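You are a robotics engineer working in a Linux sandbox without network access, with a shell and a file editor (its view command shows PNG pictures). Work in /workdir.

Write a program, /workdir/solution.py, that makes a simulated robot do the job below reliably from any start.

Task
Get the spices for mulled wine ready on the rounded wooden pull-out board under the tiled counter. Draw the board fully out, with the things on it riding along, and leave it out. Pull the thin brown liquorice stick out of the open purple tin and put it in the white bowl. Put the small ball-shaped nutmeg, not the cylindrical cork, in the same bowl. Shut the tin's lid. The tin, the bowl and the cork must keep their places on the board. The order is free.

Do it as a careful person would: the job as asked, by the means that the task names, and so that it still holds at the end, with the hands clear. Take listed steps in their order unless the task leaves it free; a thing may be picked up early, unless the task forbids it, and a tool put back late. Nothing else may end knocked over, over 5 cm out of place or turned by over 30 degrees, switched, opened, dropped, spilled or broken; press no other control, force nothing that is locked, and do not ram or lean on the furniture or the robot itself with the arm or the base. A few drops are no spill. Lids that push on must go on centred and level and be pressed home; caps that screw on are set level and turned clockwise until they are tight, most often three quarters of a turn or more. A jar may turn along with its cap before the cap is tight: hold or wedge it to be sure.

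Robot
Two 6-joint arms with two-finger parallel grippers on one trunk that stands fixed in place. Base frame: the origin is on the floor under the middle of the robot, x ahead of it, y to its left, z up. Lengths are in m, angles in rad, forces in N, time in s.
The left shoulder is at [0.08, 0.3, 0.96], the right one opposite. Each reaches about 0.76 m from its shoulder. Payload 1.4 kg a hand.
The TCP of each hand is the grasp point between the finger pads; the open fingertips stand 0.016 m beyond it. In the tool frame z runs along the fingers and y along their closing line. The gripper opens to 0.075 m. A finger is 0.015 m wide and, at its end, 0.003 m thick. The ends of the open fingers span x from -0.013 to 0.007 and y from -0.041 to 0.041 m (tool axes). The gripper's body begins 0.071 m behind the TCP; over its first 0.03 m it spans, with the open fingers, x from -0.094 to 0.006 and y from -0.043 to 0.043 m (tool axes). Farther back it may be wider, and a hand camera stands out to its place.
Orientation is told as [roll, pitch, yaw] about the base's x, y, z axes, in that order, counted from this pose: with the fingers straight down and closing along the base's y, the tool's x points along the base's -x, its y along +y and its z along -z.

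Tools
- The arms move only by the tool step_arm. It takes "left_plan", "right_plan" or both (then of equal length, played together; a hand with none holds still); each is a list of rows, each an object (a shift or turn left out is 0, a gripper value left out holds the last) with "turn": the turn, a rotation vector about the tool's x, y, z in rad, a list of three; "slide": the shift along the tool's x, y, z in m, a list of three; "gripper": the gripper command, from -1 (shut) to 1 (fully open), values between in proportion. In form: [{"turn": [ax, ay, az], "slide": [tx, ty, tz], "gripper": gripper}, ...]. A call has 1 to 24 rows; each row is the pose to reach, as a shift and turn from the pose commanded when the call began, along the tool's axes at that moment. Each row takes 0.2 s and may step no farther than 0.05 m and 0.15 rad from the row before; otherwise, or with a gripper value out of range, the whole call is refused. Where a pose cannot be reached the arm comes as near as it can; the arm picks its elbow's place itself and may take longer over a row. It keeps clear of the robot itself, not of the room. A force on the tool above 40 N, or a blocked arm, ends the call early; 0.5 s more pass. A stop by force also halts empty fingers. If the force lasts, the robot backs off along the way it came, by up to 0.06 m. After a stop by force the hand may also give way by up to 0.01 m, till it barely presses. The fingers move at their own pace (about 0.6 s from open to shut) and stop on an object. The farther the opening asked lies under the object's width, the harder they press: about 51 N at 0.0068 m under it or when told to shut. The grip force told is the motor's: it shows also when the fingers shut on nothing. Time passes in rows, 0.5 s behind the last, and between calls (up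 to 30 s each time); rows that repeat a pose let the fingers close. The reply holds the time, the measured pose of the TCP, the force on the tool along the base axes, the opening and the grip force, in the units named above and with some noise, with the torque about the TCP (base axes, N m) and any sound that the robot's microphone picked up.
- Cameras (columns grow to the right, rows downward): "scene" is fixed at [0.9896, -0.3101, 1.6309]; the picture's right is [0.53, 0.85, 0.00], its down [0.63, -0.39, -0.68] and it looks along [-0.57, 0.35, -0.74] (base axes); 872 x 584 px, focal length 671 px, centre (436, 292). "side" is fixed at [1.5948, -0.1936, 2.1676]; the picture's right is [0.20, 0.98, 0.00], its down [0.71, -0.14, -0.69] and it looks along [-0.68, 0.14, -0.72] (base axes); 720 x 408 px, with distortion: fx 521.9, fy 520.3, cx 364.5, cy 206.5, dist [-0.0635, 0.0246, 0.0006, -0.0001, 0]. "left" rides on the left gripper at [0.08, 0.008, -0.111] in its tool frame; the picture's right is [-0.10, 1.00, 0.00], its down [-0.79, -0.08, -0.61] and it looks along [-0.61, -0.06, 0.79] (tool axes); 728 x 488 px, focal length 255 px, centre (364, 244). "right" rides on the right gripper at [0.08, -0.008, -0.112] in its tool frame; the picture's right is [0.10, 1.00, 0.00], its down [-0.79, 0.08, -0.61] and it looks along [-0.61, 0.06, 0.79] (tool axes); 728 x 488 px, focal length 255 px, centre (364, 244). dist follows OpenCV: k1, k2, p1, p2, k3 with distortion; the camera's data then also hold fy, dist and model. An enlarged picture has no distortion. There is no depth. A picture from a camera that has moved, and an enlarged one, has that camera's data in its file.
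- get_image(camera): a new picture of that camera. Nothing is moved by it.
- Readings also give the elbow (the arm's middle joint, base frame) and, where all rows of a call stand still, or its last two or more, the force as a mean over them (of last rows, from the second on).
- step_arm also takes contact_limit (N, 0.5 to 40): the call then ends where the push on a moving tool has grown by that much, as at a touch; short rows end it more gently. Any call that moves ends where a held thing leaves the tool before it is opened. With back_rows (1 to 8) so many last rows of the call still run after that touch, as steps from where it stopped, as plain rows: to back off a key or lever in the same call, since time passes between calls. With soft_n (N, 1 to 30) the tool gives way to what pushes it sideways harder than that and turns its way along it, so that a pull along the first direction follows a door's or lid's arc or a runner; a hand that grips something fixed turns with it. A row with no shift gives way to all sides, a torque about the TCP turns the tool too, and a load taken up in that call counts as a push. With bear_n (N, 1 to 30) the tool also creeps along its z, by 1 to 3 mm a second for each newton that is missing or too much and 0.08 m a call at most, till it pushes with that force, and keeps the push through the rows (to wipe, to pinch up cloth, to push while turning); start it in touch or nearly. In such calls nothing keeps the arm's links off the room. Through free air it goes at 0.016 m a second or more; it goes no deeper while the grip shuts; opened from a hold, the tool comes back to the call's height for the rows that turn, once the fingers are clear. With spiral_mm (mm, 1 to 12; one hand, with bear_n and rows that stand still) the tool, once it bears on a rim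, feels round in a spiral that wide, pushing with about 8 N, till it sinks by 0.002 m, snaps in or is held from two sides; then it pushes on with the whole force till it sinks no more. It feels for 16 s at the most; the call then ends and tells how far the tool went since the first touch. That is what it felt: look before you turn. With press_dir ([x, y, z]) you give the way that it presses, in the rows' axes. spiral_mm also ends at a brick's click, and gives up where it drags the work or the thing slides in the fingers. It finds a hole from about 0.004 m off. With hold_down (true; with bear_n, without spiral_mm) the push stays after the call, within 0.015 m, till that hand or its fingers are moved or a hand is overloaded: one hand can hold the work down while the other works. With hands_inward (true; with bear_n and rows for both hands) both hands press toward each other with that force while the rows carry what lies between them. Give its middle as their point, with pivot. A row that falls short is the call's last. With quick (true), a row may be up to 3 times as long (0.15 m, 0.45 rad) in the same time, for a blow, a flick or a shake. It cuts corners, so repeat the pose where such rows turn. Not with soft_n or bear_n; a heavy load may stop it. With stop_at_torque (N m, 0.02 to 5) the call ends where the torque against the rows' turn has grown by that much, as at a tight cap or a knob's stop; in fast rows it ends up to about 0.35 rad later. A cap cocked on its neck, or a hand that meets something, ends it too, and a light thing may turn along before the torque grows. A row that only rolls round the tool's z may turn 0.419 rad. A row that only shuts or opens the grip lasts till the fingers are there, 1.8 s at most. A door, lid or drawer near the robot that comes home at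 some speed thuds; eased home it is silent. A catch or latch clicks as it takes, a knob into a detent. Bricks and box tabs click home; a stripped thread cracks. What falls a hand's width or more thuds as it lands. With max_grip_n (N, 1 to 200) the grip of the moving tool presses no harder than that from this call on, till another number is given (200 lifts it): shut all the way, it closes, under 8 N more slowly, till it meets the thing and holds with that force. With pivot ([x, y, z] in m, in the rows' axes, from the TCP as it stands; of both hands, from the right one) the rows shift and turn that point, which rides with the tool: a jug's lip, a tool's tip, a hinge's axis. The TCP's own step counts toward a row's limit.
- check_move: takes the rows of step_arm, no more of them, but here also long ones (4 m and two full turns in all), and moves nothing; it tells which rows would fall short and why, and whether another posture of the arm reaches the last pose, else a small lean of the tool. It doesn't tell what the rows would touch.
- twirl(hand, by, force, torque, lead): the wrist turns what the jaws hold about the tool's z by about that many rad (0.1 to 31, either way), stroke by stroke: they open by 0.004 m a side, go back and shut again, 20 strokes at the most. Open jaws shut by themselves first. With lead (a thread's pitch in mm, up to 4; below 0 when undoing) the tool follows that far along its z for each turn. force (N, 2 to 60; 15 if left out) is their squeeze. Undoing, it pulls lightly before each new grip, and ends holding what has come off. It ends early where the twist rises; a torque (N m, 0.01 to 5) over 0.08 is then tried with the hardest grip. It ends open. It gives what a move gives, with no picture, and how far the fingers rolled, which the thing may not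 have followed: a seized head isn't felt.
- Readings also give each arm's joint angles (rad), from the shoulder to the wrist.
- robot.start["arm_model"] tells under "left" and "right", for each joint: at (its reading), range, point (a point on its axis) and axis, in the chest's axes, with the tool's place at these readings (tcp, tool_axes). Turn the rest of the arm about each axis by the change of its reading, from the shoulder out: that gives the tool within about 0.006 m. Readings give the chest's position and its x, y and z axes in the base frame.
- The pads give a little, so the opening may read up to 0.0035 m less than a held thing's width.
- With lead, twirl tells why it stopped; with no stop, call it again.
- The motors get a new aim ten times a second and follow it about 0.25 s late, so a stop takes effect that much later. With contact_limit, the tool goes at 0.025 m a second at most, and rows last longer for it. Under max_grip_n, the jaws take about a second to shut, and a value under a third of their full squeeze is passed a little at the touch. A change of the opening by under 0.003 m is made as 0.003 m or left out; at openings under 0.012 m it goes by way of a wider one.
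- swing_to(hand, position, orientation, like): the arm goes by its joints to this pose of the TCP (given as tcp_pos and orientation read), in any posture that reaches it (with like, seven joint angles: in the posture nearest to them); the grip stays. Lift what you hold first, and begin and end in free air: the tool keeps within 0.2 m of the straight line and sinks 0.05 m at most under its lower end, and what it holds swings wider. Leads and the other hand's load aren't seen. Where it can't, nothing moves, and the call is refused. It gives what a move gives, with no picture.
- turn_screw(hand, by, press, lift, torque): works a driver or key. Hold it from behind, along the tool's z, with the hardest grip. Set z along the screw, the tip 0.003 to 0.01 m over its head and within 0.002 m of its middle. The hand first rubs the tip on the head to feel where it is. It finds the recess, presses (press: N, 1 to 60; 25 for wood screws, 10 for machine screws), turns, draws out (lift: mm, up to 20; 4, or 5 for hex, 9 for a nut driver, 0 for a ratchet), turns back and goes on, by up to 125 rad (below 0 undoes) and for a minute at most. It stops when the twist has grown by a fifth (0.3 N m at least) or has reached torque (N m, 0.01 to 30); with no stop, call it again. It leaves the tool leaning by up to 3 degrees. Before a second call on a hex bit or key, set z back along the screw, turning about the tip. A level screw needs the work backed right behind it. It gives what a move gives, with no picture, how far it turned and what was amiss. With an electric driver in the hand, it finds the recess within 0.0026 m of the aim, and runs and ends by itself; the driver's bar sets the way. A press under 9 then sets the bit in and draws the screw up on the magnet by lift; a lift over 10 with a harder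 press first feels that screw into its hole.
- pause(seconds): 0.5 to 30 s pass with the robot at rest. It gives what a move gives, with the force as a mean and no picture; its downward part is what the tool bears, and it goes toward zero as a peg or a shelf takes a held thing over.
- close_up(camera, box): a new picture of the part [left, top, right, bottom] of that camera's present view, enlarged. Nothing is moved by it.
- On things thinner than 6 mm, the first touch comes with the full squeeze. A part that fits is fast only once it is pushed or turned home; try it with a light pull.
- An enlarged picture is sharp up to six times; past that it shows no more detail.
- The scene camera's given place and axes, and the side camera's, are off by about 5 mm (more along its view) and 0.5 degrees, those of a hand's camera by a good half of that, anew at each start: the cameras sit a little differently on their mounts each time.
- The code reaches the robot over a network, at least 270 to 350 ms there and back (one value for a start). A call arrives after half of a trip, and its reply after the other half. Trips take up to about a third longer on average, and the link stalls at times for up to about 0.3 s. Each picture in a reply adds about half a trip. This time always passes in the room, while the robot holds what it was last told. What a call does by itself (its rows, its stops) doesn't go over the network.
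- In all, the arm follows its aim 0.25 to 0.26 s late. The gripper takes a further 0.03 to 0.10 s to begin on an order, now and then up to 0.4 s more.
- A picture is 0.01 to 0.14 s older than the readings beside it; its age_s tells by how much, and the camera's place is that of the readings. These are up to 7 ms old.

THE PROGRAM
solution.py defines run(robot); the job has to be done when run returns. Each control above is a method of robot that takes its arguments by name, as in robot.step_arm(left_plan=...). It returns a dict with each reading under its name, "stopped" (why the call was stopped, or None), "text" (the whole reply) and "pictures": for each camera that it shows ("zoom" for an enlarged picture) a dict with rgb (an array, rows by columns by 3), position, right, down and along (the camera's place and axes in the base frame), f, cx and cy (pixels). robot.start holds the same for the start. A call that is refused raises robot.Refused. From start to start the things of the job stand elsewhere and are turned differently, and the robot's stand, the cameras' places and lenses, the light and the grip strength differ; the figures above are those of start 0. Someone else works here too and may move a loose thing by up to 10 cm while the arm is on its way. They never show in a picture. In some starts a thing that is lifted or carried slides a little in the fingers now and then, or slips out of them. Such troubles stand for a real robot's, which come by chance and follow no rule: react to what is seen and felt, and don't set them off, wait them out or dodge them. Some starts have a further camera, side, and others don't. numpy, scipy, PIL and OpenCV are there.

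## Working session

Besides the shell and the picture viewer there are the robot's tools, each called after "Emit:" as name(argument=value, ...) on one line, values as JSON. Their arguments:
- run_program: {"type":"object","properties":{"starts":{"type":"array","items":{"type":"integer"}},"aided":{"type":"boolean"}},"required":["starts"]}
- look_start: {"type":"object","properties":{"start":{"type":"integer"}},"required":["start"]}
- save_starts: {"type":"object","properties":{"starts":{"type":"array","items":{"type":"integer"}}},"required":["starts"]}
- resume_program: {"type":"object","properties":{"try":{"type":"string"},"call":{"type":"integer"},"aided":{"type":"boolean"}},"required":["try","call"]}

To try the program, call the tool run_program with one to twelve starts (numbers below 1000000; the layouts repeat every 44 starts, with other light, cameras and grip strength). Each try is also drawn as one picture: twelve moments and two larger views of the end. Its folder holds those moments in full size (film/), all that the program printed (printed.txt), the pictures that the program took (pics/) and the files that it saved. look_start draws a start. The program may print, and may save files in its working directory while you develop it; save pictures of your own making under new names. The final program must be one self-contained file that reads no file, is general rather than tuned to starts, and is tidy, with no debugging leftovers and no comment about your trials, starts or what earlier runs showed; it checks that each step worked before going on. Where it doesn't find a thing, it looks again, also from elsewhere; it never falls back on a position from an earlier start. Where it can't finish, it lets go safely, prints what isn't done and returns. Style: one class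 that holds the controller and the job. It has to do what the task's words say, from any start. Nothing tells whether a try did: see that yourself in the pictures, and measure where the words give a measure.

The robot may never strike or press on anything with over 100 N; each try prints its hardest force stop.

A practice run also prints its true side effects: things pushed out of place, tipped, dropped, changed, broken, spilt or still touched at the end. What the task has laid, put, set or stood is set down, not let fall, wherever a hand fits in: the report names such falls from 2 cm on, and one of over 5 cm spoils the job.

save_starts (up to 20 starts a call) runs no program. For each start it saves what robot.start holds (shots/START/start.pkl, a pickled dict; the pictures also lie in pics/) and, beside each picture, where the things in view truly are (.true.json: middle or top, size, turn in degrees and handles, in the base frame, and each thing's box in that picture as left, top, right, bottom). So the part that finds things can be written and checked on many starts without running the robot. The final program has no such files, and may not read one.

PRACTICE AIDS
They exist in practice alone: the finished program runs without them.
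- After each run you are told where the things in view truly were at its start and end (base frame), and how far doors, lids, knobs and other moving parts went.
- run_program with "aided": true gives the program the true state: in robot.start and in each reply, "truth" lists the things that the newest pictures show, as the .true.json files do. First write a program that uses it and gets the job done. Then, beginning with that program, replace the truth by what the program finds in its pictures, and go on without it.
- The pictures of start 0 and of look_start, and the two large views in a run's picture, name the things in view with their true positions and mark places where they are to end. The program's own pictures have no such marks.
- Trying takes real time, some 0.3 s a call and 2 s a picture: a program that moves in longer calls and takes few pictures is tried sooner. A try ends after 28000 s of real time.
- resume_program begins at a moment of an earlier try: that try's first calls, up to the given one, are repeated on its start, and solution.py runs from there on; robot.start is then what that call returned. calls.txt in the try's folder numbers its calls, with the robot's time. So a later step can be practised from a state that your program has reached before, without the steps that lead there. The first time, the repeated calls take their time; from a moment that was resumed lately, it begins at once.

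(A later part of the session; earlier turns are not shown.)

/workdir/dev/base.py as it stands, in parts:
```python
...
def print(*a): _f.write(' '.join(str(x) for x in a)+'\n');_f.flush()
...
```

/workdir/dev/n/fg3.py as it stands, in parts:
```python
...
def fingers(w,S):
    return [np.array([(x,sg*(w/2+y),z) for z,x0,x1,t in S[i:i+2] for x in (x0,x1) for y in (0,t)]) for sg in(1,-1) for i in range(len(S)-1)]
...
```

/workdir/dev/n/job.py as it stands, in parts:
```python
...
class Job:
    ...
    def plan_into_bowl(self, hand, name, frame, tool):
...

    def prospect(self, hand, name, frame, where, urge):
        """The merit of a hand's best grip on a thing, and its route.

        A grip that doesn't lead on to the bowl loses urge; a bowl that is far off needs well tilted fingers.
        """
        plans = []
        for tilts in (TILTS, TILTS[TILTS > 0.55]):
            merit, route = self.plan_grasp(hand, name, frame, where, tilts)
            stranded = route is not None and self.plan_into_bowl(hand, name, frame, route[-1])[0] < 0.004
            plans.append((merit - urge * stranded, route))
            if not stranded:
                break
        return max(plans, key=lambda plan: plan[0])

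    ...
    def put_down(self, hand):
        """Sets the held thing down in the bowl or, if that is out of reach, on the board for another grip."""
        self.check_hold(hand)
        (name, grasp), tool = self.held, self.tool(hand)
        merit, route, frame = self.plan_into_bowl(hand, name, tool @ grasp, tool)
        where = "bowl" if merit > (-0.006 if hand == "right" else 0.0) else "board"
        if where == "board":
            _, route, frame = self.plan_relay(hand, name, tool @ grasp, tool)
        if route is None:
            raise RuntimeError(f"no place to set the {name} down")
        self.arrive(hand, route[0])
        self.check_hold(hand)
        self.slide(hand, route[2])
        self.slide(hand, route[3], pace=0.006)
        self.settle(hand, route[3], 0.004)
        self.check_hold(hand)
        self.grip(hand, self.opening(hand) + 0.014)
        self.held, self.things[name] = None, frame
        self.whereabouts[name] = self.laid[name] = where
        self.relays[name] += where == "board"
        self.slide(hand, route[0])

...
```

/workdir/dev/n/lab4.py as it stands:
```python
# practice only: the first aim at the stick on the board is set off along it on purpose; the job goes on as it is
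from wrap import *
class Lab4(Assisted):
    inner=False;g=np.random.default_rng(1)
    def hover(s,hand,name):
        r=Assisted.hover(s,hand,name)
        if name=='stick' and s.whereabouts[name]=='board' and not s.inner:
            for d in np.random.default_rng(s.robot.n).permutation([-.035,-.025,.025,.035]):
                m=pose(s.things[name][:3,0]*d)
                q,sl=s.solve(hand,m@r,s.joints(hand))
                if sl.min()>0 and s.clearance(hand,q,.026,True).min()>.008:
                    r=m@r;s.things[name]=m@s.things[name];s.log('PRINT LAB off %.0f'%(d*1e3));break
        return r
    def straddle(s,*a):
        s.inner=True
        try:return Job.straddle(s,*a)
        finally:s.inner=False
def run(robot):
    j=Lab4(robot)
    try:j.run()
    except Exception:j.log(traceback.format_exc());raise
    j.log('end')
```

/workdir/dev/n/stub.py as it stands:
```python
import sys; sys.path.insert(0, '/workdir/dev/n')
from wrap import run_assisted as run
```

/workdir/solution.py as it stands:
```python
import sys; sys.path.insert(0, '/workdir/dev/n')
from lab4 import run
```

Emit:
run_program(starts=[27,15,24,18,41,35,36,32,34,25,71,9], aided=true)

```text
start 27: the program ran to its end; ended at 343 s after 207 calls; force stops 0; side effects: none; picture: runs/082_start27/film.png
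truly, at the start (base frame, m): pull-out board middle [0.869, 0.144, 0.786], slid to 0.05 (shut 0.0, open 0.2); liquorice root middle [0.712, 0.016, 0.809], turned -45.0 degrees; soup bowl middle [0.751, -0.143, 0.83], turned -45.0 degrees; nutmeg middle [0.583, 0.019, 0.809], turned 109.0 degrees; sweet tin lid middle [0.661, -0.035, 0.918], turned to 110.0 degrees (shut 0.0, open 110.0); sweet tin middle [0.716, 0.02, 0.832], turned 135.0 degrees
truly, at the end (base frame, m): pull-out board middle [0.763, 0.038, 0.786], slid to 0.1999 (shut 0.0, open 0.2); liquorice root middle [0.648, -0.236, 0.818], turned 17.0 degrees; soup bowl middle [0.645, -0.249, 0.83], turned -45.0 degrees; nutmeg middle [0.65, -0.253, 0.813], turned 104.0 degrees; sweet tin lid middle [0.61, -0.086, 0.868], turned to -0.0 degrees (shut 0.0, open 110.0)
truly, parts that move: pull-out board slides from 0 (shut) to 200 (open) mm: 50 at the start, 50 to 200 on the way, 199.9 at the end; sweet tin lid turns from 0 (shut) to 110 (open) degrees: 110 at the start, -0 to 110 on the way, -0 at the end; spark button slides from 0 (shut) to 4 (open) mm: -0 at the start, -0 to -0 on the way, -0 at the end
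Done.

start 15: the program ran to its end; ended at 330 s after 188 calls; force stops 0; side effects: none; picture: runs/082_start15/film.png
truly, at the start (base frame, m): pull-out board middle [0.799, 0.215, 0.786], slid to 0.05 (shut 0.0, open 0.2); liquorice root middle [0.553, 0.129, 0.809], turned -45.0 degrees; soup bowl middle [0.592, -0.03, 0.83], turned -45.0 degrees; nutmeg middle [0.448, 0.123, 0.809], turned 109.0 degrees; sweet tin lid middle [0.502, 0.077, 0.918], turned to 110.0 degrees (shut 0.0, open 110.0); sweet tin middle [0.556, 0.132, 0.832], turned 135.0 degrees; cork middle [0.747, -0.03, 0.821], turned -45.0 degrees
truly, at the end (base frame, m): pull-out board middle [0.693, 0.109, 0.786], slid to 0.2 (shut 0.0, open 0.2); liquorice root middle [0.48, -0.149, 0.82], turned -31.0 degrees; soup bowl middle [0.486, -0.136, 0.83], turned -45.0 degrees; nutmeg middle [0.489, -0.134, 0.813], turned 48.0 degrees; sweet tin lid middle [0.458, 0.026, 0.868], turned to -0.0 degrees (shut 0.0, open 110.0)
truly, parts that move: pull-out board slides from 0 (shut) to 200 (open) mm: 50 at the start, 50 to 200 on the way, 200 at the end; sweet tin lid turns from 0 (shut) to 110 (open) degrees: 110 at the start, -0 to 110 on the way, -0 at the end
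Done.

start 24: the program ran to its end; ended at 416 s after 237 calls; force stops 0; side effects: none; picture: runs/082_start24/film.png
truly, at the start (base frame, m): pull-out board middle [0.834, 0.179, 0.786], slid to 0.05 (shut 0.0, open 0.2); liquorice root middle [0.59, 0.139, 0.809], turned -45.0 degrees; soup bowl middle [0.658, -0.054, 0.83], turned 37.0 degrees; nutmeg middle [0.534, 0.082, 0.809], turned -97.0 degrees; sweet tin lid middle [0.538, 0.087, 0.918], turned to 110.0 degrees (shut 0.0, open 110.0); sweet tin middle [0.593, 0.142, 0.832], turned 135.0 degrees
truly, at the end (base frame, m): pull-out board middle [0.728, 0.073, 0.786], slid to 0.1999 (shut 0.0, open 0.2); liquorice root middle [0.529, -0.164, 0.818], turned 53.0 degrees; soup bowl middle [0.545, -0.165, 0.83], turned 33.0 degrees; nutmeg middle [0.547, -0.173, 0.813], turned -107.0 degrees; sweet tin lid middle [0.489, 0.037, 0.868], turned to -0.0 degrees (shut 0.0, open 110.0); spark button middle [0.226, 0.841, 0.916], slid to -0.0 (shut 0.0, open 0.004)
truly, parts that move: pull-out board slides from 0 (shut) to 200 (open) mm: 50 at the start, 50 to 200 on the way, 199.9 at the end; sweet tin lid turns from 0 (shut) to 110 (open) degrees: 110 at the start, -0 to 110 on the way, -0 at the end; spark button slides from 0 (shut) to 4 (open) mm: -0 at the start, -0 to -0 on the way, -0 at the end
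Done.

start 18: the program ran to its end; ended at 376 s after 216 calls; force stops 0; side effects: none; picture: runs/082_start18/film.png
truly, at the start (base frame, m): pull-out board middle [0.905, 0.038, 0.786], slid to 0.05 (shut 0.0, open 0.2); liquorice root middle [0.712, 0.005, 0.809], turned -45.0 degrees; soup bowl middle [0.771, -0.221, 0.83], turned 158.0 degrees; nutmeg middle [0.642, -0.038, 0.809], turned -29.0 degrees; sweet tin lid middle [0.661, -0.046, 0.918], turned to 110.0 degrees (shut 0.0, open 110.0); spark button middle [0.297, 0.7, 0.916], slid to -0.0 (shut 0.0, open 0.004); sweet tin middle [0.716, 0.008, 0.832], turned 135.0 degrees; fridge door middle [0.339, 0.474, 0.481], turned to 0.0 degrees (shut 0.0, open 100.0)
truly, at the end (base frame, m): pull-out board middle [0.799, -0.068, 0.786], slid to 0.1999 (shut 0.0, open 0.2); liquorice root middle [0.674, -0.317, 0.819], turned -11.0 degrees; soup bowl middle [0.665, -0.327, 0.83], turned 158.0 degrees; nutmeg middle [0.663, -0.332, 0.813], turned -74.0 degrees; sweet tin lid middle [0.608, -0.092, 0.868], turned to -0.0 degrees (shut 0.0, open 110.0); spark button middle [0.297, 0.7, 0.916], slid to -0.0 (shut 0.0, open 0.004); small burner knob middle [0.365, 0.768, 0.917], turned to 0.0 degrees (shut 0.0, open 160.0); big burner knob middle [0.414, 0.817, 0.917], turned to 0.0 degrees (shut 0.0, open 160.0)
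truly, parts that move: pull-out board slides from 0 (shut) to 200 (open) mm: 50 at the start, 50 to 200 on the way, 199.9 at the end; sweet tin lid turns from 0 (shut) to 110 (open) degrees: 110 at the start, -0 to 110 on the way, -0 at the end; spark button slides from 0 (shut) to 4 (open) mm: -0 at the start, -0 to -0 on the way, -0 at the end; fridge door turns from 0 (shut) to 100 (open) degrees: 0 at the start, 0 to 0 on the way, 0 at the end; small burner knob turns from 0 (shut) to 160 (open) degrees: 0 at the start, 0 to 0 on the way, 0 at the end; big burner knob turns from 0 (shut) to 160 (open) degrees: 0 at the start, 0 to 0 on the way, 0 at the end
Done.

start 41: the program ran to its end; ended at 265 s after 160 calls; force stops 0; side effects: none; picture: runs/082_start41/film.png
truly, at the start (base frame, m): pull-out board middle [0.869, 0.215, 0.786], slid to 0.05 (shut 0.0, open 0.2); liquorice root middle [0.585, 0.214, 0.809], turned -45.0 degrees; soup bowl middle [0.692, -0.001, 0.83], turned 140.0 degrees; nutmeg middle [0.525, 0.134, 0.809], turned -62.0 degrees; sweet tin lid middle [0.533, 0.163, 0.918], turned to 110.0 degrees (shut 0.0, open 110.0); sweet tin middle [0.588, 0.218, 0.832], turned 135.0 degrees
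truly, at the end (base frame, m): pull-out board middle [0.763, 0.109, 0.786], slid to 0.2 (shut 0.0, open 0.2); liquorice root middle [0.58, -0.102, 0.816], turned -32.0 degrees; soup bowl middle [0.583, -0.107, 0.83], turned 138.0 degrees; nutmeg middle [0.572, -0.122, 0.813], turned -94.0 degrees; sweet tin lid middle [0.484, 0.112, 0.868], turned to -0.0 degrees (shut 0.0, open 110.0); sweet tin middle [0.484, 0.112, 0.832], turned 135.0 degrees
truly, parts that move: pull-out board slides from 0 (shut) to 200 (open) mm: 50 at the start, 50 to 200 on the way, 200 at the end; sweet tin lid turns from 0 (shut) to 110 (open) degrees: 110 at the start, -0 to 110 on the way, -0 at the end; spark button slides from 0 (shut) to 4 (open) mm: -0 at the start, -0 to -0 on the way, -0 at the end
Done.

start 35: the program ran to its end; ended at 263 s after 156 calls; force stops 0; side effects: none; picture: runs/082_start35/film.png
truly, at the start (base frame, m): pull-out board middle [0.834, 0.179, 0.786], slid to 0.05 (shut 0.0, open 0.2); liquorice root middle [0.552, 0.176, 0.809], turned -45.0 degrees; soup bowl middle [0.593, -0.019, 0.83], turned 39.0 degrees; nutmeg middle [0.51, 0.073, 0.809], turned -135.0 degrees; sweet tin lid middle [0.501, 0.125, 0.918], turned to 110.0 degrees (shut 0.0, open 110.0); sweet tin middle [0.556, 0.18, 0.832], turned 135.0 degrees
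truly, at the end (base frame, m): pull-out board middle [0.728, 0.073, 0.786], slid to 0.1999 (shut 0.0, open 0.2); liquorice root middle [0.491, -0.131, 0.816], turned -15.0 degrees; soup bowl middle [0.487, -0.125, 0.83], turned 39.0 degrees; nutmeg middle [0.483, -0.109, 0.813], turned -164.0 degrees; sweet tin lid middle [0.452, 0.074, 0.868], turned to -0.0 degrees (shut 0.0, open 110.0); sweet tin middle [0.452, 0.073, 0.832], turned 135.0 degrees
truly, parts that move: pull-out board slides from 0 (shut) to 200 (open) mm: 50 at the start, 50 to 200 on the way, 199.9 at the end; sweet tin lid turns from 0 (shut) to 110 (open) degrees: 110 at the start, -0 to 110 on the way, -0 at the end; spark button slides from 0 (shut) to 4 (open) mm: -0 at the start, -0 to -0 on the way, -0 at the end
Done.

start 36: the program ran to its end; ended at 358 s after 206 calls; force stops 0; side effects: none; picture: runs/082_start36/film.png
truly, at the start (base frame, m): pull-out board middle [0.834, 0.179, 0.786], slid to 0.05 (shut 0.0, open 0.2); liquorice root middle [0.644, 0.149, 0.809], turned -45.0 degrees; soup bowl middle [0.732, -0.047, 0.83], turned -45.0 degrees; nutmeg middle [0.576, 0.057, 0.809], turned -146.0 degrees; sweet tin lid middle [0.593, 0.098, 0.918], turned to 110.0 degrees (shut 0.0, open 110.0); sweet tin middle [0.648, 0.153, 0.832], turned 135.0 degrees
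truly, at the end (base frame, m): pull-out board middle [0.728, 0.073, 0.786], slid to 0.1999 (shut 0.0, open 0.2); liquorice root middle [0.628, -0.146, 0.817], turned 31.0 degrees; soup bowl middle [0.626, -0.153, 0.83], turned -45.0 degrees; nutmeg middle [0.642, -0.154, 0.813], turned -148.0 degrees; sweet tin lid middle [0.542, 0.047, 0.868], turned to -0.0 degrees (shut 0.0, open 110.0); spark button middle [0.226, 0.841, 0.916], slid to -0.0 (shut 0.0, open 0.004)
truly, parts that move: pull-out board slides from 0 (shut) to 200 (open) mm: 50 at the start, 50 to 200 on the way, 199.9 at the end; sweet tin lid turns from 0 (shut) to 110 (open) degrees: 110 at the start, -0 to 110 on the way, -0 at the end; spark button slides from 0 (shut) to 4 (open) mm: -0 at the start, -0 to -0 on the way, -0 at the end
Done.

start 32: the program ran to its end; ended at 342 s after 198 calls; force stops 0; side effects: none; picture: runs/082_start32/film.png
truly, at the start (base frame, m): pull-out board middle [0.869, 0.144, 0.786], slid to 0.05 (shut 0.0, open 0.2); liquorice root middle [0.696, 0.033, 0.809], turned -45.0 degrees; soup bowl middle [0.735, -0.127, 0.83], turned -45.0 degrees; nutmeg middle [0.591, -0.002, 0.809], turned 174.0 degrees; sweet tin lid middle [0.644, -0.019, 0.918], turned to 110.0 degrees (shut 0.0, open 110.0); sweet tin middle [0.699, 0.036, 0.832], turned 135.0 degrees
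truly, at the end (base frame, m): pull-out board middle [0.763, 0.038, 0.786], slid to 0.1999 (shut 0.0, open 0.2); liquorice root middle [0.632, -0.236, 0.818], turned -29.0 degrees; soup bowl middle [0.629, -0.233, 0.83], turned -45.0 degrees; nutmeg middle [0.639, -0.225, 0.813], turned 147.0 degrees; sweet tin lid middle [0.594, -0.07, 0.868], turned to -0.0 degrees (shut 0.0, open 110.0)
truly, parts that move: pull-out board slides from 0 (shut) to 200 (open) mm: 50 at the start, 50 to 200 on the way, 199.9 at the end; sweet tin lid turns from 0 (shut) to 110 (open) degrees: 110 at the start, -0 to 110 on the way, -0 at the end; spark button slides from 0 (shut) to 4 (open) mm: -0 at the start, -0 to -0 on the way, -0 at the end; small burner knob turns from 0 (shut) to 160 (open) degrees: 0 at the start, 0 to 0 on the way, 0 at the end
Done.

start 34: the program ran to its end; ended at 468 s after 276 calls; force stops 0; side effects: none; picture: runs/082_start34/film.png
truly, at the start (base frame, m): pull-out board middle [0.905, 0.179, 0.786], slid to 0.05 (shut 0.0, open 0.2); liquorice root middle [0.659, 0.14, 0.809], turned -45.0 degrees; soup bowl middle [0.752, -0.081, 0.83], turned -128.0 degrees; nutmeg middle [0.588, 0.061, 0.809], turned 39.0 degrees; sweet tin lid middle [0.608, 0.089, 0.918], turned to 110.0 degrees (shut 0.0, open 110.0); sweet tin middle [0.663, 0.144, 0.832], turned 135.0 degrees
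truly, at the end (base frame, m): pull-out board middle [0.799, 0.073, 0.786], slid to 0.1999 (shut 0.0, open 0.2); liquorice root middle [0.636, -0.201, 0.816], turned -9.0 degrees; soup bowl middle [0.643, -0.194, 0.83], turned -137.0 degrees; nutmeg middle [0.654, -0.187, 0.813], turned -11.0 degrees; sweet tin lid middle [0.559, 0.039, 0.868], turned to -0.0 degrees (shut 0.0, open 110.0)
truly, parts that move: pull-out board slides from 0 (shut) to 200 (open) mm: 50 at the start, 50 to 200 on the way, 199.9 at the end; sweet tin lid turns from 0 (shut) to 110 (open) degrees: 110 at the start, -0 to 110 on the way, -0 at the end; spark button slides from 0 (shut) to 4 (open) mm: -0 at the start, -0 to -0 on the way, -0 at the end
Done.

start 25: the program ran to its end; ended at 496 s after 273 calls; force stops 0; side effects: none; picture: runs/082_start25/film.png
truly, at the start (base frame, m): pull-out board middle [0.869, 0.215, 0.786], slid to 0.05 (shut 0.0, open 0.2); liquorice root middle [0.6, 0.199, 0.809], turned -45.0 degrees; soup bowl middle [0.659, 0.007, 0.83], turned -52.0 degrees; nutmeg middle [0.557, 0.113, 0.809], turned 119.0 degrees; sweet tin lid middle [0.548, 0.148, 0.918], turned to 110.0 degrees (shut 0.0, open 110.0); sweet tin middle [0.603, 0.203, 0.832], turned 135.0 degrees
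truly, at the end (base frame, m): pull-out board middle [0.763, 0.109, 0.786], slid to 0.1999 (shut 0.0, open 0.2); liquorice root middle [0.557, -0.1, 0.816], turned -16.0 degrees; soup bowl middle [0.553, -0.099, 0.83], turned -52.0 degrees; nutmeg middle [0.536, -0.116, 0.813], turned -40.0 degrees; sweet tin lid middle [0.498, 0.097, 0.868], turned to -0.0 degrees (shut 0.0, open 110.0); sweet tin middle [0.498, 0.097, 0.832], turned 135.0 degrees
truly, parts that move: pull-out board slides from 0 (shut) to 200 (open) mm: 50 at the start, 50 to 200 on the way, 199.9 at the end; sweet tin lid turns from 0 (shut) to 110 (open) degrees: 110 at the start, -0 to 110 on the way, -0 at the end
the left arm was stopped: stopped in row 4 (left hand): the held thing left the tool; the commanded pose is now the measured one
Done.

start 71: the program ran to its end; ended at 336 s after 197 calls; force stops 0; side effects: none; picture: runs/082_start71/film.png
truly, at the start (base frame, m): pull-out board middle [0.869, 0.144, 0.786], slid to 0.05 (shut 0.0, open 0.2); liquorice root middle [0.712, 0.016, 0.809], turned -45.0 degrees; soup bowl middle [0.751, -0.143, 0.83], turned -45.0 degrees; nutmeg middle [0.583, 0.019, 0.809], turned 109.0 degrees; sweet tin lid middle [0.661, -0.035, 0.918], turned to 110.0 degrees (shut 0.0, open 110.0); sweet tin middle [0.716, 0.02, 0.832], turned 135.0 degrees
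truly, at the end (base frame, m): pull-out board middle [0.763, 0.038, 0.786], slid to 0.1999 (shut 0.0, open 0.2); liquorice root middle [0.646, -0.257, 0.816], turned -29.0 degrees; soup bowl middle [0.645, -0.249, 0.83], turned -45.0 degrees; nutmeg middle [0.665, -0.248, 0.813], turned 109.0 degrees; sweet tin lid middle [0.61, -0.086, 0.868], turned to -0.0 degrees (shut 0.0, open 110.0)
truly, parts that move: pull-out board slides from 0 (shut) to 200 (open) mm: 50 at the start, 50 to 200 on the way, 199.9 at the end; sweet tin lid turns from 0 (shut) to 110 (open) degrees: 110 at the start, -0 to 110 on the way, -0 at the end; spark button slides from 0 (shut) to 4 (open) mm: -0 at the start, -0 to -0 on the way, -0 at the end
Done.

start 9: the program ran to its end; ended at 482 s after 278 calls; force stops 0; side effects: none; picture: runs/082_start9/film.png
truly, at the start (base frame, m): pull-out board middle [0.834, 0.179, 0.786], slid to 0.05 (shut 0.0, open 0.2); liquorice root middle [0.569, 0.159, 0.809], turned -45.0 degrees; soup bowl middle [0.641, -0.048, 0.83], turned 41.0 degrees; nutmeg middle [0.535, 0.078, 0.809], turned -46.0 degrees; sweet tin lid middle [0.518, 0.108, 0.918], turned to 110.0 degrees (shut 0.0, open 110.0); sweet tin middle [0.573, 0.163, 0.832], turned 135.0 degrees
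truly, at the end (base frame, m): pull-out board middle [0.728, 0.073, 0.786], slid to 0.2 (shut 0.0, open 0.2); liquorice root middle [0.547, -0.162, 0.817], turned 157.0 degrees; soup bowl middle [0.544, -0.153, 0.83], turned 44.0 degrees; nutmeg middle [0.562, -0.149, 0.813], turned -50.0 degrees; sweet tin lid middle [0.473, 0.06, 0.868], turned to -0.0 degrees (shut 0.0, open 110.0); spark button middle [0.226, 0.841, 0.916], slid to -0.0 (shut 0.0, open 0.004)
truly, parts that move: pull-out board slides from 0 (shut) to 200 (open) mm: 50 at the start, 50 to 200 on the way, 200 at the end; sweet tin lid turns from 0 (shut) to 110 (open) degrees: 110 at the start, -0 to 110 on the way, -0 at the end; spark button slides from 0 (shut) to 4 (open) mm: -0 at the start, -0 to -0 on the way, -0 at the end
Done.
```

```bash
cd /workdir/dev/n; cp job_v17.py /workdir/solution.py; python3 lg.py '082_*' | sed 's/p2([^)]*)//g; s/p3([^)]*)//g; s/  */ /g'; n=$(grep -n 'left the tool' ../../runs/082_start25/log.txt | head -1 | cut -d: -f1); sed -n "$((n-14)),$((n+16))p" ../../runs/082_start25/log.txt | cut -c1-220
```

```text
082_start9 475.4 R30 | sti <#17 0.04 x-50.7 y7.3 t22> L9 relay10 lid110/110.0 R0 thud lid0/-0.0 | nut <#27 0.60 x-5.1 y-1.5 t21 !> <#28 0.60 x3.7 y0.4 t21 !> <#29 0.60 x-3.3 y0.1 t21> R24 no-sti@158 | sti **168 LAB off 35** <#37 0.59 x-37.3 y-1.4 t14 !> <#39 0.57 x-1.7 y-1.7 t14> L9 relay10 | sti **212 LAB off -25** <#45 0.50 x-39.1 y3.1 t14> R9 nomatch@238 no-nut@242 **243 WRONG nutmeg** R31 lid0/-0.0 no-nut@275 **276 WRONG nutmeg** **278 Done.**
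082_start15 323.6 no-nut@10 R30 | sti <#18 0.13 x-53.5 y2.6 t21> L9 relay14 lid110/110.0 R0 thud lid0/-0.0 | nut <#29 0.60 x-3.5 y0. t21> L24 no-sti@144 | sti **155 LAB off -35** <#37 0.38 x-1.2 y6.8 t34> L9 lid0/-0.0 **188 Done.**
082_start18 369.5 no-nut@9 R30 | sti no-sti@69 <#18 0.07 x47.6 y18.6 t52> L9 relay14 lid110/110.0 R0 lid0/-0.0 | nut <#29 0.58 x-5.8 y-0.4 t22 !> <#30 0.59 x-1. y-0.4 t21> R24 no-sti@160 | sti **174 LAB off 25** <#38 0.60 x-45.1 y0.5 t21 !> <#40 0.60 x-20.7 y-1.1 t21> R9 lid0/-0.0 **216 Done.**
082_start24 409.3 R28 | sti <#16 0.10 x-54.2 y3.5 t21> L9 relay11 lid110/110.0 R0 thud lid0/-0.0 | nut <#26 0.59 x0.8 y-1. t28> R20 no-sti@137 | sti nomatch@147 **147 LAB off 25** <#34 0.58 x-36.2 y-2.8 t14 !> <#36 0.30 x-33.8 y-1.9 t7> L9 relay11 | sti **200 LAB off 25** <#42 0.46 x14.2 y3. t14> R9 lid0/-0.0 **237 Done.**
082_start25 489.4 R30 | sti <#16 0.00 x-34.9 y14.2 t35> L9 lid110/110.0 R0 thud lid0/-0.0 | nut <#26 0.59 x1.9 y3. t21> L22 relay19 | nut <#32 0.57 x-2. y1.3 t21> L22 relay19 | nut <#37 0.49 x0.9 y0.5 t21> L21 relay-84 | nut <#42 0.59 x-1.1 y0.5 t21> L22 relay19 **209 !! left stopped in row 4 (left hand): the held thing left th** **209 the left arm was stopped: stopped in row 4 (left hand): the held thing** no-nut@215 no-nut@216 no-nut@220 no-nut@222 no-nut@225 | nut <#53 0.60 x0.8 y3.2 t40> R24 lid0/-0.0 **273 Done.**
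082_start27 337.6 no-nut@9 R30 | sti <#17 0.00 x-13.2 y13.3 t50> L9 relay19 lid110/110.0 R0 thud lid0/-0.0 | nut <#27 0.60 x-2.8 y-1.3 t21> R24 no-sti@147 | sti **159 LAB off -35** <#35 0.60 x22.9 y-1. t34 !> <#37 0.55 x1.1 y-1.4 t35> R9 lid0/-0.0 **207 Done.**
082_start32 335.8 R30 | sti <#16 0.00 x-15.7 y14.4 t48> L9 relay19 lid110/110.0 R0 thud lid0/-0.0 | nut <#26 0.60 x-9. y1.8 t21 !> <#27 0.60 x-0.5 y0.1 t21> R24 no-sti@145 | sti nomatch@157 **157 LAB off -35** <#35 0.58 x26.1 y-2.8 t21 !> <#37 0.57 x-7. y-2.5 t21> R9 lid0/-0.0 **198 Done.**
082_start34 461.9 R34 R4 | sti <#20 0.00 x-50.5 y14. t22> L9 relay2 lid110/110.0 R0 thud lid0/-0.0 | nut <#30 0.60 x-4.7 y2.5 t21 !> <#31 0.60 x1. y2.8 t22> R21 no-sti@179 | sti **190 LAB off 25** <#39 0.57 x-26.1 y-1.5 t21 !> <#41 0.57 x-0.7 y-0.5 t21> L9 relay13 | sti **233 LAB off -35** <#47 0.55 x33.7 y-3.6 t15 !> <#49 0.60 x-5.5 y-2. t14> R9 lid0/-0.0 **276 Done.**
082_start35 257.2 R29 | sti <#16 0.00 x-33.5 y14.5 t34> L9 lid110/110.0 R0 thud lid0/-0.0 | nut nomatch@121 nomatch@123 <#27 0.57 x-3.2 y2. t28> R19 lid0/-0.0 **156 Done.**
082_start36 351.0 R30 | sti <#16 0.14 x-35.1 y-1.1 t21> L9 relay15 lid110/110.0 R0 thud lid0/-0.0 | nut <#26 0.53 x-4.7 y0.5 t21 !> <#27 0.54 x1.4 y-0.1 t21> R19 no-sti@148 | sti **160 LAB off -35** <#35 0.59 x28.5 y-2.8 t34 !> <#37 0.60 x-0.5 y-0.1 t34> R9 lid0/-0.0 **206 Done.**
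082_start41 258.9 R29 | sti <#16 0.00 x-33.2 y14.1 t34> L9 nomatch@94 no-sti@94 lid110/110.0 R0 thud lid0/-0.0 | nut <#27 0.60 x-3.5 y2. t21> R22 lid0/-0.0 **160 Done.**
082_start71 330.0 R29 | sti <#16 0.00 x-6.8 y12.7 t53> L9 relay19 lid110/110.0 R0 thud lid0/-0.0 | nut <#26 0.60 x-4.2 y-5.3 t22> R24 no-sti@141 | sti **153 LAB off -35** <#34 0.60 x23.7 y-1.5 t34 !> <#36 0.60 x-3.8 y-1.3 t34> R9 lid0/-0.0 **197 Done.**
191 352.8   plan left nutmeg board 11 tilt 34
191 352.8   bowlplan left -9
193 356.9   look#41 left 160/180 OK d [-1.6 -1.2  0.5] [-0.2  0.3 -0.3] err [-1.1  0.9 -0.2  3.4 -0.3 -0.8] [16.1  7.3  0.6]
193 356.9     rec nutmeg board nearn:0.59 nearc:0.00 tin:0.00 bow:0.04 boa:0.54 nearc:0.00 err [-2. -4.  1.] 
199 367.0   press 2 d [ 0.6 -0.5 -5.7] tips 799.8 F [ 0.9 -1.9  5.8]
200 367.0   AIM#42 left n:0.59 [-1.1  0.5  6.7] shift [-0.  0.] tilt 21
201 369.8   grip left 0.000 -> 0.0217 F [-3.   2.5  5. ]
201 369.8   grasp miss [0.1 1.4 1.1] [ 0.1 -0.1  0.2]
204 374.1  > put_down left
204 374.1   bowlplan left -9
204 374.1   relay 19
205 378.6   travel left gap 34 (ends 34 35) miss [ 1.9 -3.  12.7]
207 379.9   look#43 scene 183/188 True dtin [ 0. -0.] off [ 7.  11.2]
208 379.9   look#44 left 194/204 OK d [1.4 0.7 0.5] [ 0.1 -0.4  0.3] err [-1.2  0.9 -0.2  3.3  0.  -0.6] [16.1  7.3  0.6]
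209 383.2   !! left stopped in row 4 (left hand): the held thing left the tool; the commanded pose is now the measured one [] F [ 0.3  0.1 -1.1]
209 383.2  PRINT the left arm was stopped: stopped in row 4 (left hand): the held thing left the tool; the commanded pose is now the measured one
209 383.2  > back_off
210 384.5   grip left 0.020 -> 0.0205 F [ 2.5 -3.2  1.3]
211 386.4  > locate nutmeg
215 394.3   look#45 scene 102/103 True dtin [-0.2  0.2] off [ 6.8 11.3]
215 394.3     rec nutmeg NO tin:-0.10 bow:0.00 boa:0.33  
216 394.3   look#46 side 153/167 True dtin [0. 0.] off [ 6.8 11.3]
216 394.3     rec nutmeg NO tin:0.00 bow:0.20 boa:0.44  
220 402.4   look#47 right 184/191 OK d [ 0.4 -1.5 -0.3] [-0.2 -0.  -0.1] err [ 0.4  0.3  0.1  0.   0.1 -2. ] [9.2 8.8 0.2]
220 402.4     rec nutmeg NO tin:0.02 bow:0.21 boa:0.40  
222 405.4   look#48 right 127/152 OK d [-0.9  1.7  0.4] [ 0.2 -0.1  0.2] err [ 0.4  0.1  0.3 -0.1 -0.  -2.1] [ 9.1 10.  -0.2]
222 405.4     rec nutmeg NO tin:0.01 bow:0.00 boa:0.43  
225 410.4   look#49 right 148/150 OK d [-0.3 -1.5 -0.3] [-0.2  0.2 -0.3] err [ 0.3 -0.1  0.5  0.2  0.  -1.9] [ 9.1 10.7 -0.4]
225 410.4     rec nutmeg NO tin:0.00 bow:0.00 boa:0.39  
231 422.8   look#50 left 143/148 OK d [-1.2 -0.7  0.6] [-0.1  0.2 -0.6] err [-1.1  0.9 -0.3  3.5 -0.3 -1. ] [15.9  7.3  0.7]
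231 422.8     rec nutmeg board tin:0.07 bow:0.00 boa:0.60 nearc:0.15 err [-2.  1.  1.] 
```

```bash
cd /workdir/runs; grep -n -E "plan|relay|> pick|rec nutmeg|> put_down" 082_start25/log.txt | sed -n 12,80p | cut -c1-150; echo; sed -n 1,40p 082_start34/log.txt | cut -c1-200
```

```text
33: 62  97.0   bowlplan left 7
40: 79 124.8  > put_down left
41: 79 124.8   bowlplan left 7
60:114 197.4     rec nutmeg board nearn:0.58 nearc:0.00 tin:0.00 boa:0.58 nearc:0.00 err [3. 1. 1.] 
61:114 197.4  > pick nutmeg
62:114 197.4   plan right nutmeg board 12 tilt 21
63:114 197.4   bowlplan right 4
64:114 197.4   plan right nutmeg board 11 tilt 34
65:114 197.4   bowlplan right 3
66:114 197.4   plan left nutmeg board 12 tilt 21
67:114 197.4   bowlplan left -9
68:114 197.4   plan left nutmeg board 11 tilt 34
69:114 197.4   bowlplan left -9
72:118 208.1   plan left nutmeg board 12 tilt 21
73:118 208.1   bowlplan left -9
74:118 208.1   plan left nutmeg board 11 tilt 34
75:118 208.1   bowlplan left -9
77:121 215.6     rec nutmeg board nearn:0.60 nearc:0.07 tin:0.00 boa:0.60 nearc:0.07 err [-2. -3.  1.] 
82:131 231.6  > put_down left
83:131 231.6   bowlplan left -10
84:131 231.6   relay 19
91:139 244.9     rec nutmeg board nearn:0.50 nearc:0.00 tin:0.00 bow:0.00 boa:0.50 nearc:0.00 err [-7. -7.  1.] 
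92:139 244.9  > pick nutmeg
93:139 244.9   plan right nutmeg board 12 tilt 21
94:139 244.9   bowlplan right 4
95:139 244.9   plan right nutmeg board 11 tilt 34
96:139 244.9   bowlplan right 3
97:139 244.9   plan left nutmeg board 12 tilt 21
98:139 244.9   bowlplan left -8
99:139 244.9   plan left nutmeg board 11 tilt 34
100:139 244.9   bowlplan left -9
102:140 248.9   plan left nutmeg board 12 tilt 21
103:140 248.9   bowlplan left -8
104:140 248.9   plan left nutmeg board 11 tilt 34
105:140 248.9   bowlplan left -9
107:142 253.0     rec nutmeg board nearn:0.60 nearc:0.00 tin:0.00 bow:0.16 boa:0.60 nearc:0.00 err [-1. -1.  1.] 
108:142 253.0   plan left nutmeg board 12 tilt 21
109:142 253.0   bowlplan left -8
110:142 253.0   plan left nutmeg board 11 tilt 34
111:142 253.0   bowlplan left -9
113:144 257.9     rec nutmeg board nearn:0.60 nearc:0.00 tin:0.00 bow:0.00 boa:0.60 nearc:0.00 err [-1. -1.  1.] 
118:156 276.1  > put_down left
119:156 276.1   bowlplan left -9
120:156 276.1   relay 19
127:165 290.1     rec nutmeg board nearn:0.52 nearc:0.02 tin:0.00 bow:0.00 boa:0.52 nearc:0.02 err [-6. -7.  1.] 
128:165 290.1  > pick nutmeg
129:165 290.1   plan right nutmeg board 12 tilt 21
130:165 290.1   bowlplan right 4
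131:165 290.1   plan right nutmeg board 11 tilt 34
132:165 290.1   bowlplan right 3
133:165 290.1   plan left nutmeg board 12 tilt 21
134:165 290.1   bowlplan left -8
135:165 290.1   plan left nutmeg board 11 tilt 34
136:165 290.1   bowlplan left -9
138:166 294.0   plan left nutmeg board 12 tilt 21
139:166 294.0   bowlplan left -8
140:166 294.0   plan left nutmeg board 11 tilt 34
141:166 294.0   bowlplan left -9
144:169 299.6     rec nutmeg board nearn:0.60 nearc:0.00 tin:0.00 bow:0.16 boa:0.60 nearc:0.00 err [-1. -2.  1.] 
149:182 319.0  > put_down left
150:182 319.0   bowlplan left -8
151:182 319.0   relay -84
158:190 349.0     rec nutmeg board nearn:0.49 nearc:0.00 tin:0.00 bow:0.00 boa:0.49 nearc:0.00 err [-4. -3.  1.] 
159:190 349.0  > pick nutmeg
160:190 349.0   plan right nutmeg board 12 tilt 21
161:190 349.0   bowlplan right 4
162:190 349.0   plan right nutmeg board 11 tilt 34
163:190 349.0   bowlplan right 3
164:190 349.0   plan left nutmeg board 12 tilt 21

  6   4.9  look#4 scene 76/98 True dtin [-0.6  0.4] off [-1.5 -4.4]
  7   4.9  look#5 scene 87/110 True dtin [-0.3  0.1] off [-1.7 -4.3]
  8   4.9  look#6 scene 120/146 True dtin [ 0.1 -0.1] off [-1.6 -4.4]
  8   4.9  > draw_board
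  9   4.9   look#7 scene 97/125 True dtin [-0.   0.1] off [-1.7 -4.3]
  9   4.9     rec cork board boa:0.49  (unseen)
  9   4.9     rec nutmeg board tin:0.18 boa:0.60 nearc:0.34 err [-1. -2.  1.] 
 13  19.0   look#8 right 186/201 OK d [  4.1  -9.9 -14. ] [-3.   2.4  0.9] err [-0.5  0.7  0.3  2.7 -0.3 -1.7] [8.7 0.2 1.1]
 16  22.6   look#9 right 146/164 OK d [-0.5  2.4 -0.6] [-0.1  0.1  0.4] err [-0.2  0.6  0.4  3.  -0.3 -1.8] [10.8  0.3  0.8]
 17  24.5   grip right 0.075 -> 0.0749 F [7.  3.4 1.8]
 28  42.2   grip right 0.000 -> 0.0343 F [-1.  -1.1 -0.1]
 46  64.4   pull (np.float64(0.15581571338418937), True) room 0.146 F [17.  11.8 -8.7]
 48  67.8   grip right 0.075 -> 0.0749 F [-0.9 -0.1 -1.1]
 50  69.8   ride#10 [-107.2 -107.4    0. ] [-107.7 -112.6    0. ] 0.2
 50  69.8  > keep_bowl
 54  79.3   look#11 scene 2/70 True dtin [-0.2 -0.1] off [-2.  -4.8]
 58  87.3   look#12 right 152/171 OK d [ 0.  -1.5  0.8] [-0.3 -0.2 -0.2] err [ 0.   0.5  0.3  3.2  0.2 -1.7] [11.5 -0.8  0.4]
 59  89.1   grip right 0.032 -> 0.0324 F [2.8 0.3 1.7]
 61  94.6   travel right gap 21 (ends 61 21) miss [-3.2  0.4 -1.1]
 62  94.6   look#13 scene 107/107 True dtin [-0.1  0. ] off [-2.2 -4.8]
 63  94.6   look#14 right 134/144 OK d [2.4 0.  1.8] [ 0.4 -0.4 -0.5] err [ 0.1  0.4  0.1  3.1  0.2 -1.1] [12.3 -1.9 -0.4]
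 69 104.4   grip right 0.000 -> 0.0043 F [ 0.2 -0.7  1.1]
 76 112.5   grip right 0.032 -> 0.0324 F [-4.7  0.7 -0.6]
 77 114.2  > keep_bowl
 79 120.3   travel right gap 15 (ends 15 153) miss [1.2 0.9 2.6]
 80 120.3   look#15 scene 119/119 True dtin [0.2 0. ] off [-2.  -4.8]
 80 120.3  > locate stick
 81 120.3   look#16 scene 101/101 True dtin [-0.1 -0. ] off [-2.1 -4.8]
 81 120.3     rec stick tin tin:0.49 boa:0.23 err [ 1. -1.  0.] dyaw -1 
 81 120.3  > pick stick
 81 120.3   plan right stick tin -40 tilt 26
 81 120.3   bowlplan right 14
 81 120.3   plan left stick tin 9 tilt 28
 81 120.3   bowlplan left -inf
 81 120.3   plan left stick tin 5 tilt 34
 81 120.3   bowlplan left -inf
 84 128.1   look#17 left 116/122 OK d [-0.1  3.6 -7.8] [ 2.2  1.9 -3. ] err [ 0.2  0.7  0.1  1.9 -0.7 -2.9] [6.5 1.8 0.9]
 86 131.1   look#18 left 145/162 OK d [-0.   0.  -0.3] [0.2 0.1 0.1] err [ 0.2  0.8  0.   2.1 -0.6 -2.9] [6.1 0.9 1.1]
 87 133.2   grip left 0.026 -> 0.0265 F [0.2 0.2 0. ]
 87 133.2   plan left stick tin 9 tilt 21
```

```bash
cd /workdir/runs; cat > /workdir/dev/n/x5.py <<'EOF'
import glob,re
o={}
for r in sorted(glob.glob('/workdir/runs/0[4-8]*/log.txt')):
    if '079_' in r:continue
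    L=[l[10:].strip() for l in open(r)];seq=[];name=''
    for k,l in enumerate(L):
        if l.startswith('> pick'):name=l[7]
        if l.startswith('> put_down') and k+2<len(L) and L[k+1].startswith('bowlplan'):
            m=L[k+1].split();rel=L[k+2].startswith('relay')
            seq.append('%s%s%s%s'%(name,m[1][0].upper(),m[2].replace('-inf','x'),'~'*rel))
    if seq and (sum('~' in s for s in seq)>1 or any('~' not in s and float(s[2:].replace('x','-99'))<5 for s in seq)):o.setdefault(int(r.split('start')[-1].split('/')[0])%44,[]).append(r.split('/')[-2][:3]+':'+' '.join(seq))
for k in sorted(o):print(k,' | '.join(o[k]))
EOF
python3 /workdir/dev/n/x5.py
```

```text
0 044:sLx~ nR14 sLx sR8
1 044:sLx nR12 sR13
3 044:sLx nR8 sR13
4 044:sLx nR14 sR6
6 044:sLx nR13 sR12
7 044:sLx~ nR13 sLx sR1
8 044:sLx nR15 sR12
9 044:sLx~ nR15 sLx sR11 | 082:sLx~ nR15 sLx~ sR11
12 045:sLx~ nR14 sL-13 sR13
13 045:sLx nR13 sR13
14 045:sLx nR14 sLx sR13
15 045:sLx nR15 sR12 | 069:sLx~ nL5 sL4
17 045:sLx nR14 sLx sR13 | 061:sLx~ nR14 sLx~ sR13
18 042:sLx nR9 sR13 | 045:sR11 nR0 | 052:sLx nR9 sR7 | 052:sLx nR9 sR5 | 060:sLx nR9 sLx sR-8 sRx sRx sRx sRx sR-6 sRx sRx sRx sRx sRx sRx sRx sRx sRx
19 045:sLx nR14 sR12
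20 045:sLx nR14 sR8 | 052:sLx nR14 sR7
21 045:sLx nR8 sR5
23 052:sLx nR6 sR8
24 052:sLx nR15 sLx sR11 | 052:sLx nR15 sLx sR11 | 058:sLx nR15 sLx sR11 | 061:sLx~ nR15 sLx~ sR12 | 071:sLx~ nR14 sL4 | 071:sLx~ nR15 sLx~ sR12 | 082:sLx~ nR14 sLx~ sR12
25 052:sLx~ nR15 sL-4 sR13 | 082:sL7 nL-10~ nL-9~ nL-8~ nL-9~ nR4
26 052:sLx nR13 sR12 | 059:sLx nR13 sR12
27 058:sLx nR10 sR-5
28 052:sL1 nL6 | 071:sL1 nR10
29 052:sLx nR14 sR10
30 052:sLx~ nL5 sLx sR8 | 061:sLx~ nR14 sL-7~ sR6
31 052:sLx nR6 sR6
32 058:sLx nR13 sR10 | 059:sLx nR12 sR7
33 058:sLx nR11 sR8 | 059:sLx nLx nR4 sLx sRx sRx sRx sRx sLx sRx sRx sR3 | 060:sLx nR11 sR7
34 059:sLx nR12 sLx sR4 | 060:sLx nR12 sLx sR-2 | 082:sLx~ nR12 sLx~ sR4
35 058:sL-4~ nL9 sLx~ sLx~ sLx sR13 | 059:sL-4 nL4 | 059:sL-4 nR14 sL7 | 060:sL-8 nL7 sLx sR13
36 059:sLx nR12 sR4 | 060:sLx nR12 sR6
37 058:sLx nR14 sR13
39 058:sLx nR14 sR13 | 060:sL-5 nR14 sR12 | 060:sLx nR14 sR12
41 059:sLx~ nR13 sLx sR7 | 059:sLx nR12 sLx sR7 | 061:sLx~ nR12 sLx~ sR7 | 070:sLx~ nR12 sL4 | 082:sL4 nR7
42 058:sL3 nR10 | 060:sL-1 nR14 sL9 | 061:sL2 nR10
43 071:sLx~ nR15 sLx~ sR12
```

```bash
cd /workdir/dev/n; python3 - <<'EOF'
s=open('job.py').read()
def rep(a,b):
    global s
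    assert s.count(a)==1,a
    s=s.replace(a,b)
rep('''    def prospect(self, hand, name, frame, where, urge):
        """The merit of a hand's best grip on a thing, and its route.

        A grip that doesn't lead on to the bowl loses urge; a bowl that is far off needs well tilted fingers.
        """
''','''    def least_merit(self, hand, name):
        """The merit that a way into the bowl needs: the less, the more often the thing has been set aside."""
        return -0.006 * (hand == "right") - 0.005 * max(self.relays[name] - 1, 0)

    def prospect(self, hand, name, frame, where, urge):
        """The merit of a hand's best grip on a thing, and its route.

        A grip that doesn't lead on to the bowl loses urge, one that barely does loses most of it.
        A bowl that is far off needs well tilted fingers.
        """
''')
rep('''            stranded = route is not None and self.plan_into_bowl(hand, name, frame, route[-1])[0] < 0.004
''','''            onward = np.inf if route is None else self.plan_into_bowl(hand, name, frame, route[-1])[0]
            stranded = 0.7 * (onward < 0.004) + 0.3 * (onward <= self.least_merit(hand, name))
''')
rep('''merit > (-0.006 if hand == "right" else 0.0) else''','''merit > self.least_merit(hand, name) else''')
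open('job.py','w').write(s)
EOF
awk 'length>120' job.py; diff job_v17.py job.py; python3 -m pyflakes job.py 2>&1 | head; cp job.py job_v18.py; sed -i 's/run_assisted/run_mixed/' stub.py; cp stub.py /workdir/solution.py
```

```text
33c33
< PAD_MIDDLE, PAD_LEEWAY = np.array([-0.001, 0]), np.array([0.0035, 0.006])
---
> PAD_MIDDLE, PAD_LEEWAY = np.array([-0.001, 0]), {"stick": (0.015, 0.015), "nutmeg": (0.0035, 0.006)}
58c58
< KNOWN = 0.13
---
> KNOWN, BEYOND_DOUBT = 0.13, 0.52
456a457,460
>     def least_merit(self, hand, name):
>         """The merit that a way into the bowl needs: the less, the more often the thing has been set aside."""
>         return -0.006 * (hand == "right") - 0.005 * max(self.relays[name] - 1, 0)
> 
460c464,465
<         A grip that doesn't lead on to the bowl loses urge; a bowl that is far off needs well tilted fingers.
---
>         A grip that doesn't lead on to the bowl loses urge, one that barely does loses most of it.
>         A bowl that is far off needs well tilted fingers.
465c470,471
<             stranded = route is not None and self.plan_into_bowl(hand, name, frame, route[-1])[0] < 0.004
---
>             onward = np.inf if route is None else self.plan_into_bowl(hand, name, frame, route[-1])[0]
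>             stranded = 0.7 * (onward < 0.004) + 0.3 * (onward <= self.least_merit(hand, name))
1061,1062c1067,1068
<     def misaim(self, hand, name, height):
<         """The level shift that brings a ball to the pads' middle, if it is clearly seen to lie well off it.
---
>     def misaim(self, hand, name, aim):
>         """The level shift that brings a thing to its place on the pads, if it is clearly seen to lie well off it.
1064c1070
<         The fingertips stand beside the ball, which tells the tool's true height. The tin may be right behind it.
---
>         The fingertips stand beside the thing, which tells the tool's true height. The tin may be right behind it.
1066,1067c1072,1075
<         view, tool = self.picture(hand), self.tool(hand)
<         frames = pose(grid(*[np.arange(-0.015, 0.016, 0.001)] * 2, [tool[2, 3] - height])) @ self.things[name]
---
>         view, tool, frame = self.picture(hand), self.tool(hand), self.things[name]
>         stretch, place = (4, (inv(aim) @ frame)[:2, 3]) if name == "stick" else (1, PAD_MIDDLE)
>         steps = np.arange(-0.015, 0.016, 0.001)
>         frames = frame @ pose(grid(stretch * steps, steps, [tool[2, 3] - aim[2, 3]]))
1070,1071c1078,1079
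<         miss = (inv(tool) @ frames[scores > scores.max() - 0.02].mean(0))[:2, 3] - PAD_MIDDLE
<         off = scores.max() > NEEDED[name]["tin"] and (np.abs(miss) > PAD_LEEWAY).any()
---
>         miss = (inv(tool) @ frames[scores > scores.max() - 0.02].mean(0))[:2, 3] - place
>         off = scores.max() > BEYOND_DOUBT and (np.abs(miss) > PAD_LEEWAY[name]).any()
1075,1076c1083,1087
<         """Sets the fingertips down on both sides of a thing, till it lies well between them. Gives the way taken."""
<         for last in (name == "stick", False, False, True):
---
>         """Sets the fingertips down on both sides of a thing, till it lies well between them. Gives the way taken.
> 
>         A stick that is off its place has been moved some way, so its grip is planned anew.
>         """
>         for last in (False, False, False, True):
1082c1093
<             shift = 0 * X if last else self.misaim(hand, name, route[3, 2, 3])
---
>             shift = 0 * X if last else self.misaim(hand, name, route[3])
1085c1096,1099
<             route, self.things[name] = pose(shift) @ route, pose(shift) @ self.things[name]
---
>             self.things[name] = pose(shift) @ self.things[name]
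>             if name == "stick":
>                 self.slide(hand, route[0])
>             route = self.hover(hand, name) if name == "stick" else pose(shift) @ route
1101c1115,1117
<         self.slide(hand, route[0] @ inv(route[3]) @ self.tool(hand))
---
>         rise = route @ inv(route[3]) @ self.tool(hand)
>         self.creep(hand, rise[3], rise[2])
>         self.slide(hand, rise[0])
1125c1141
<         where = "bowl" if merit > (-0.006 if hand == "right" else 0.0) else "board"
---
>         where = "bowl" if merit > self.least_merit(hand, name) else "board"
python3.13: No module named pyflakes
```

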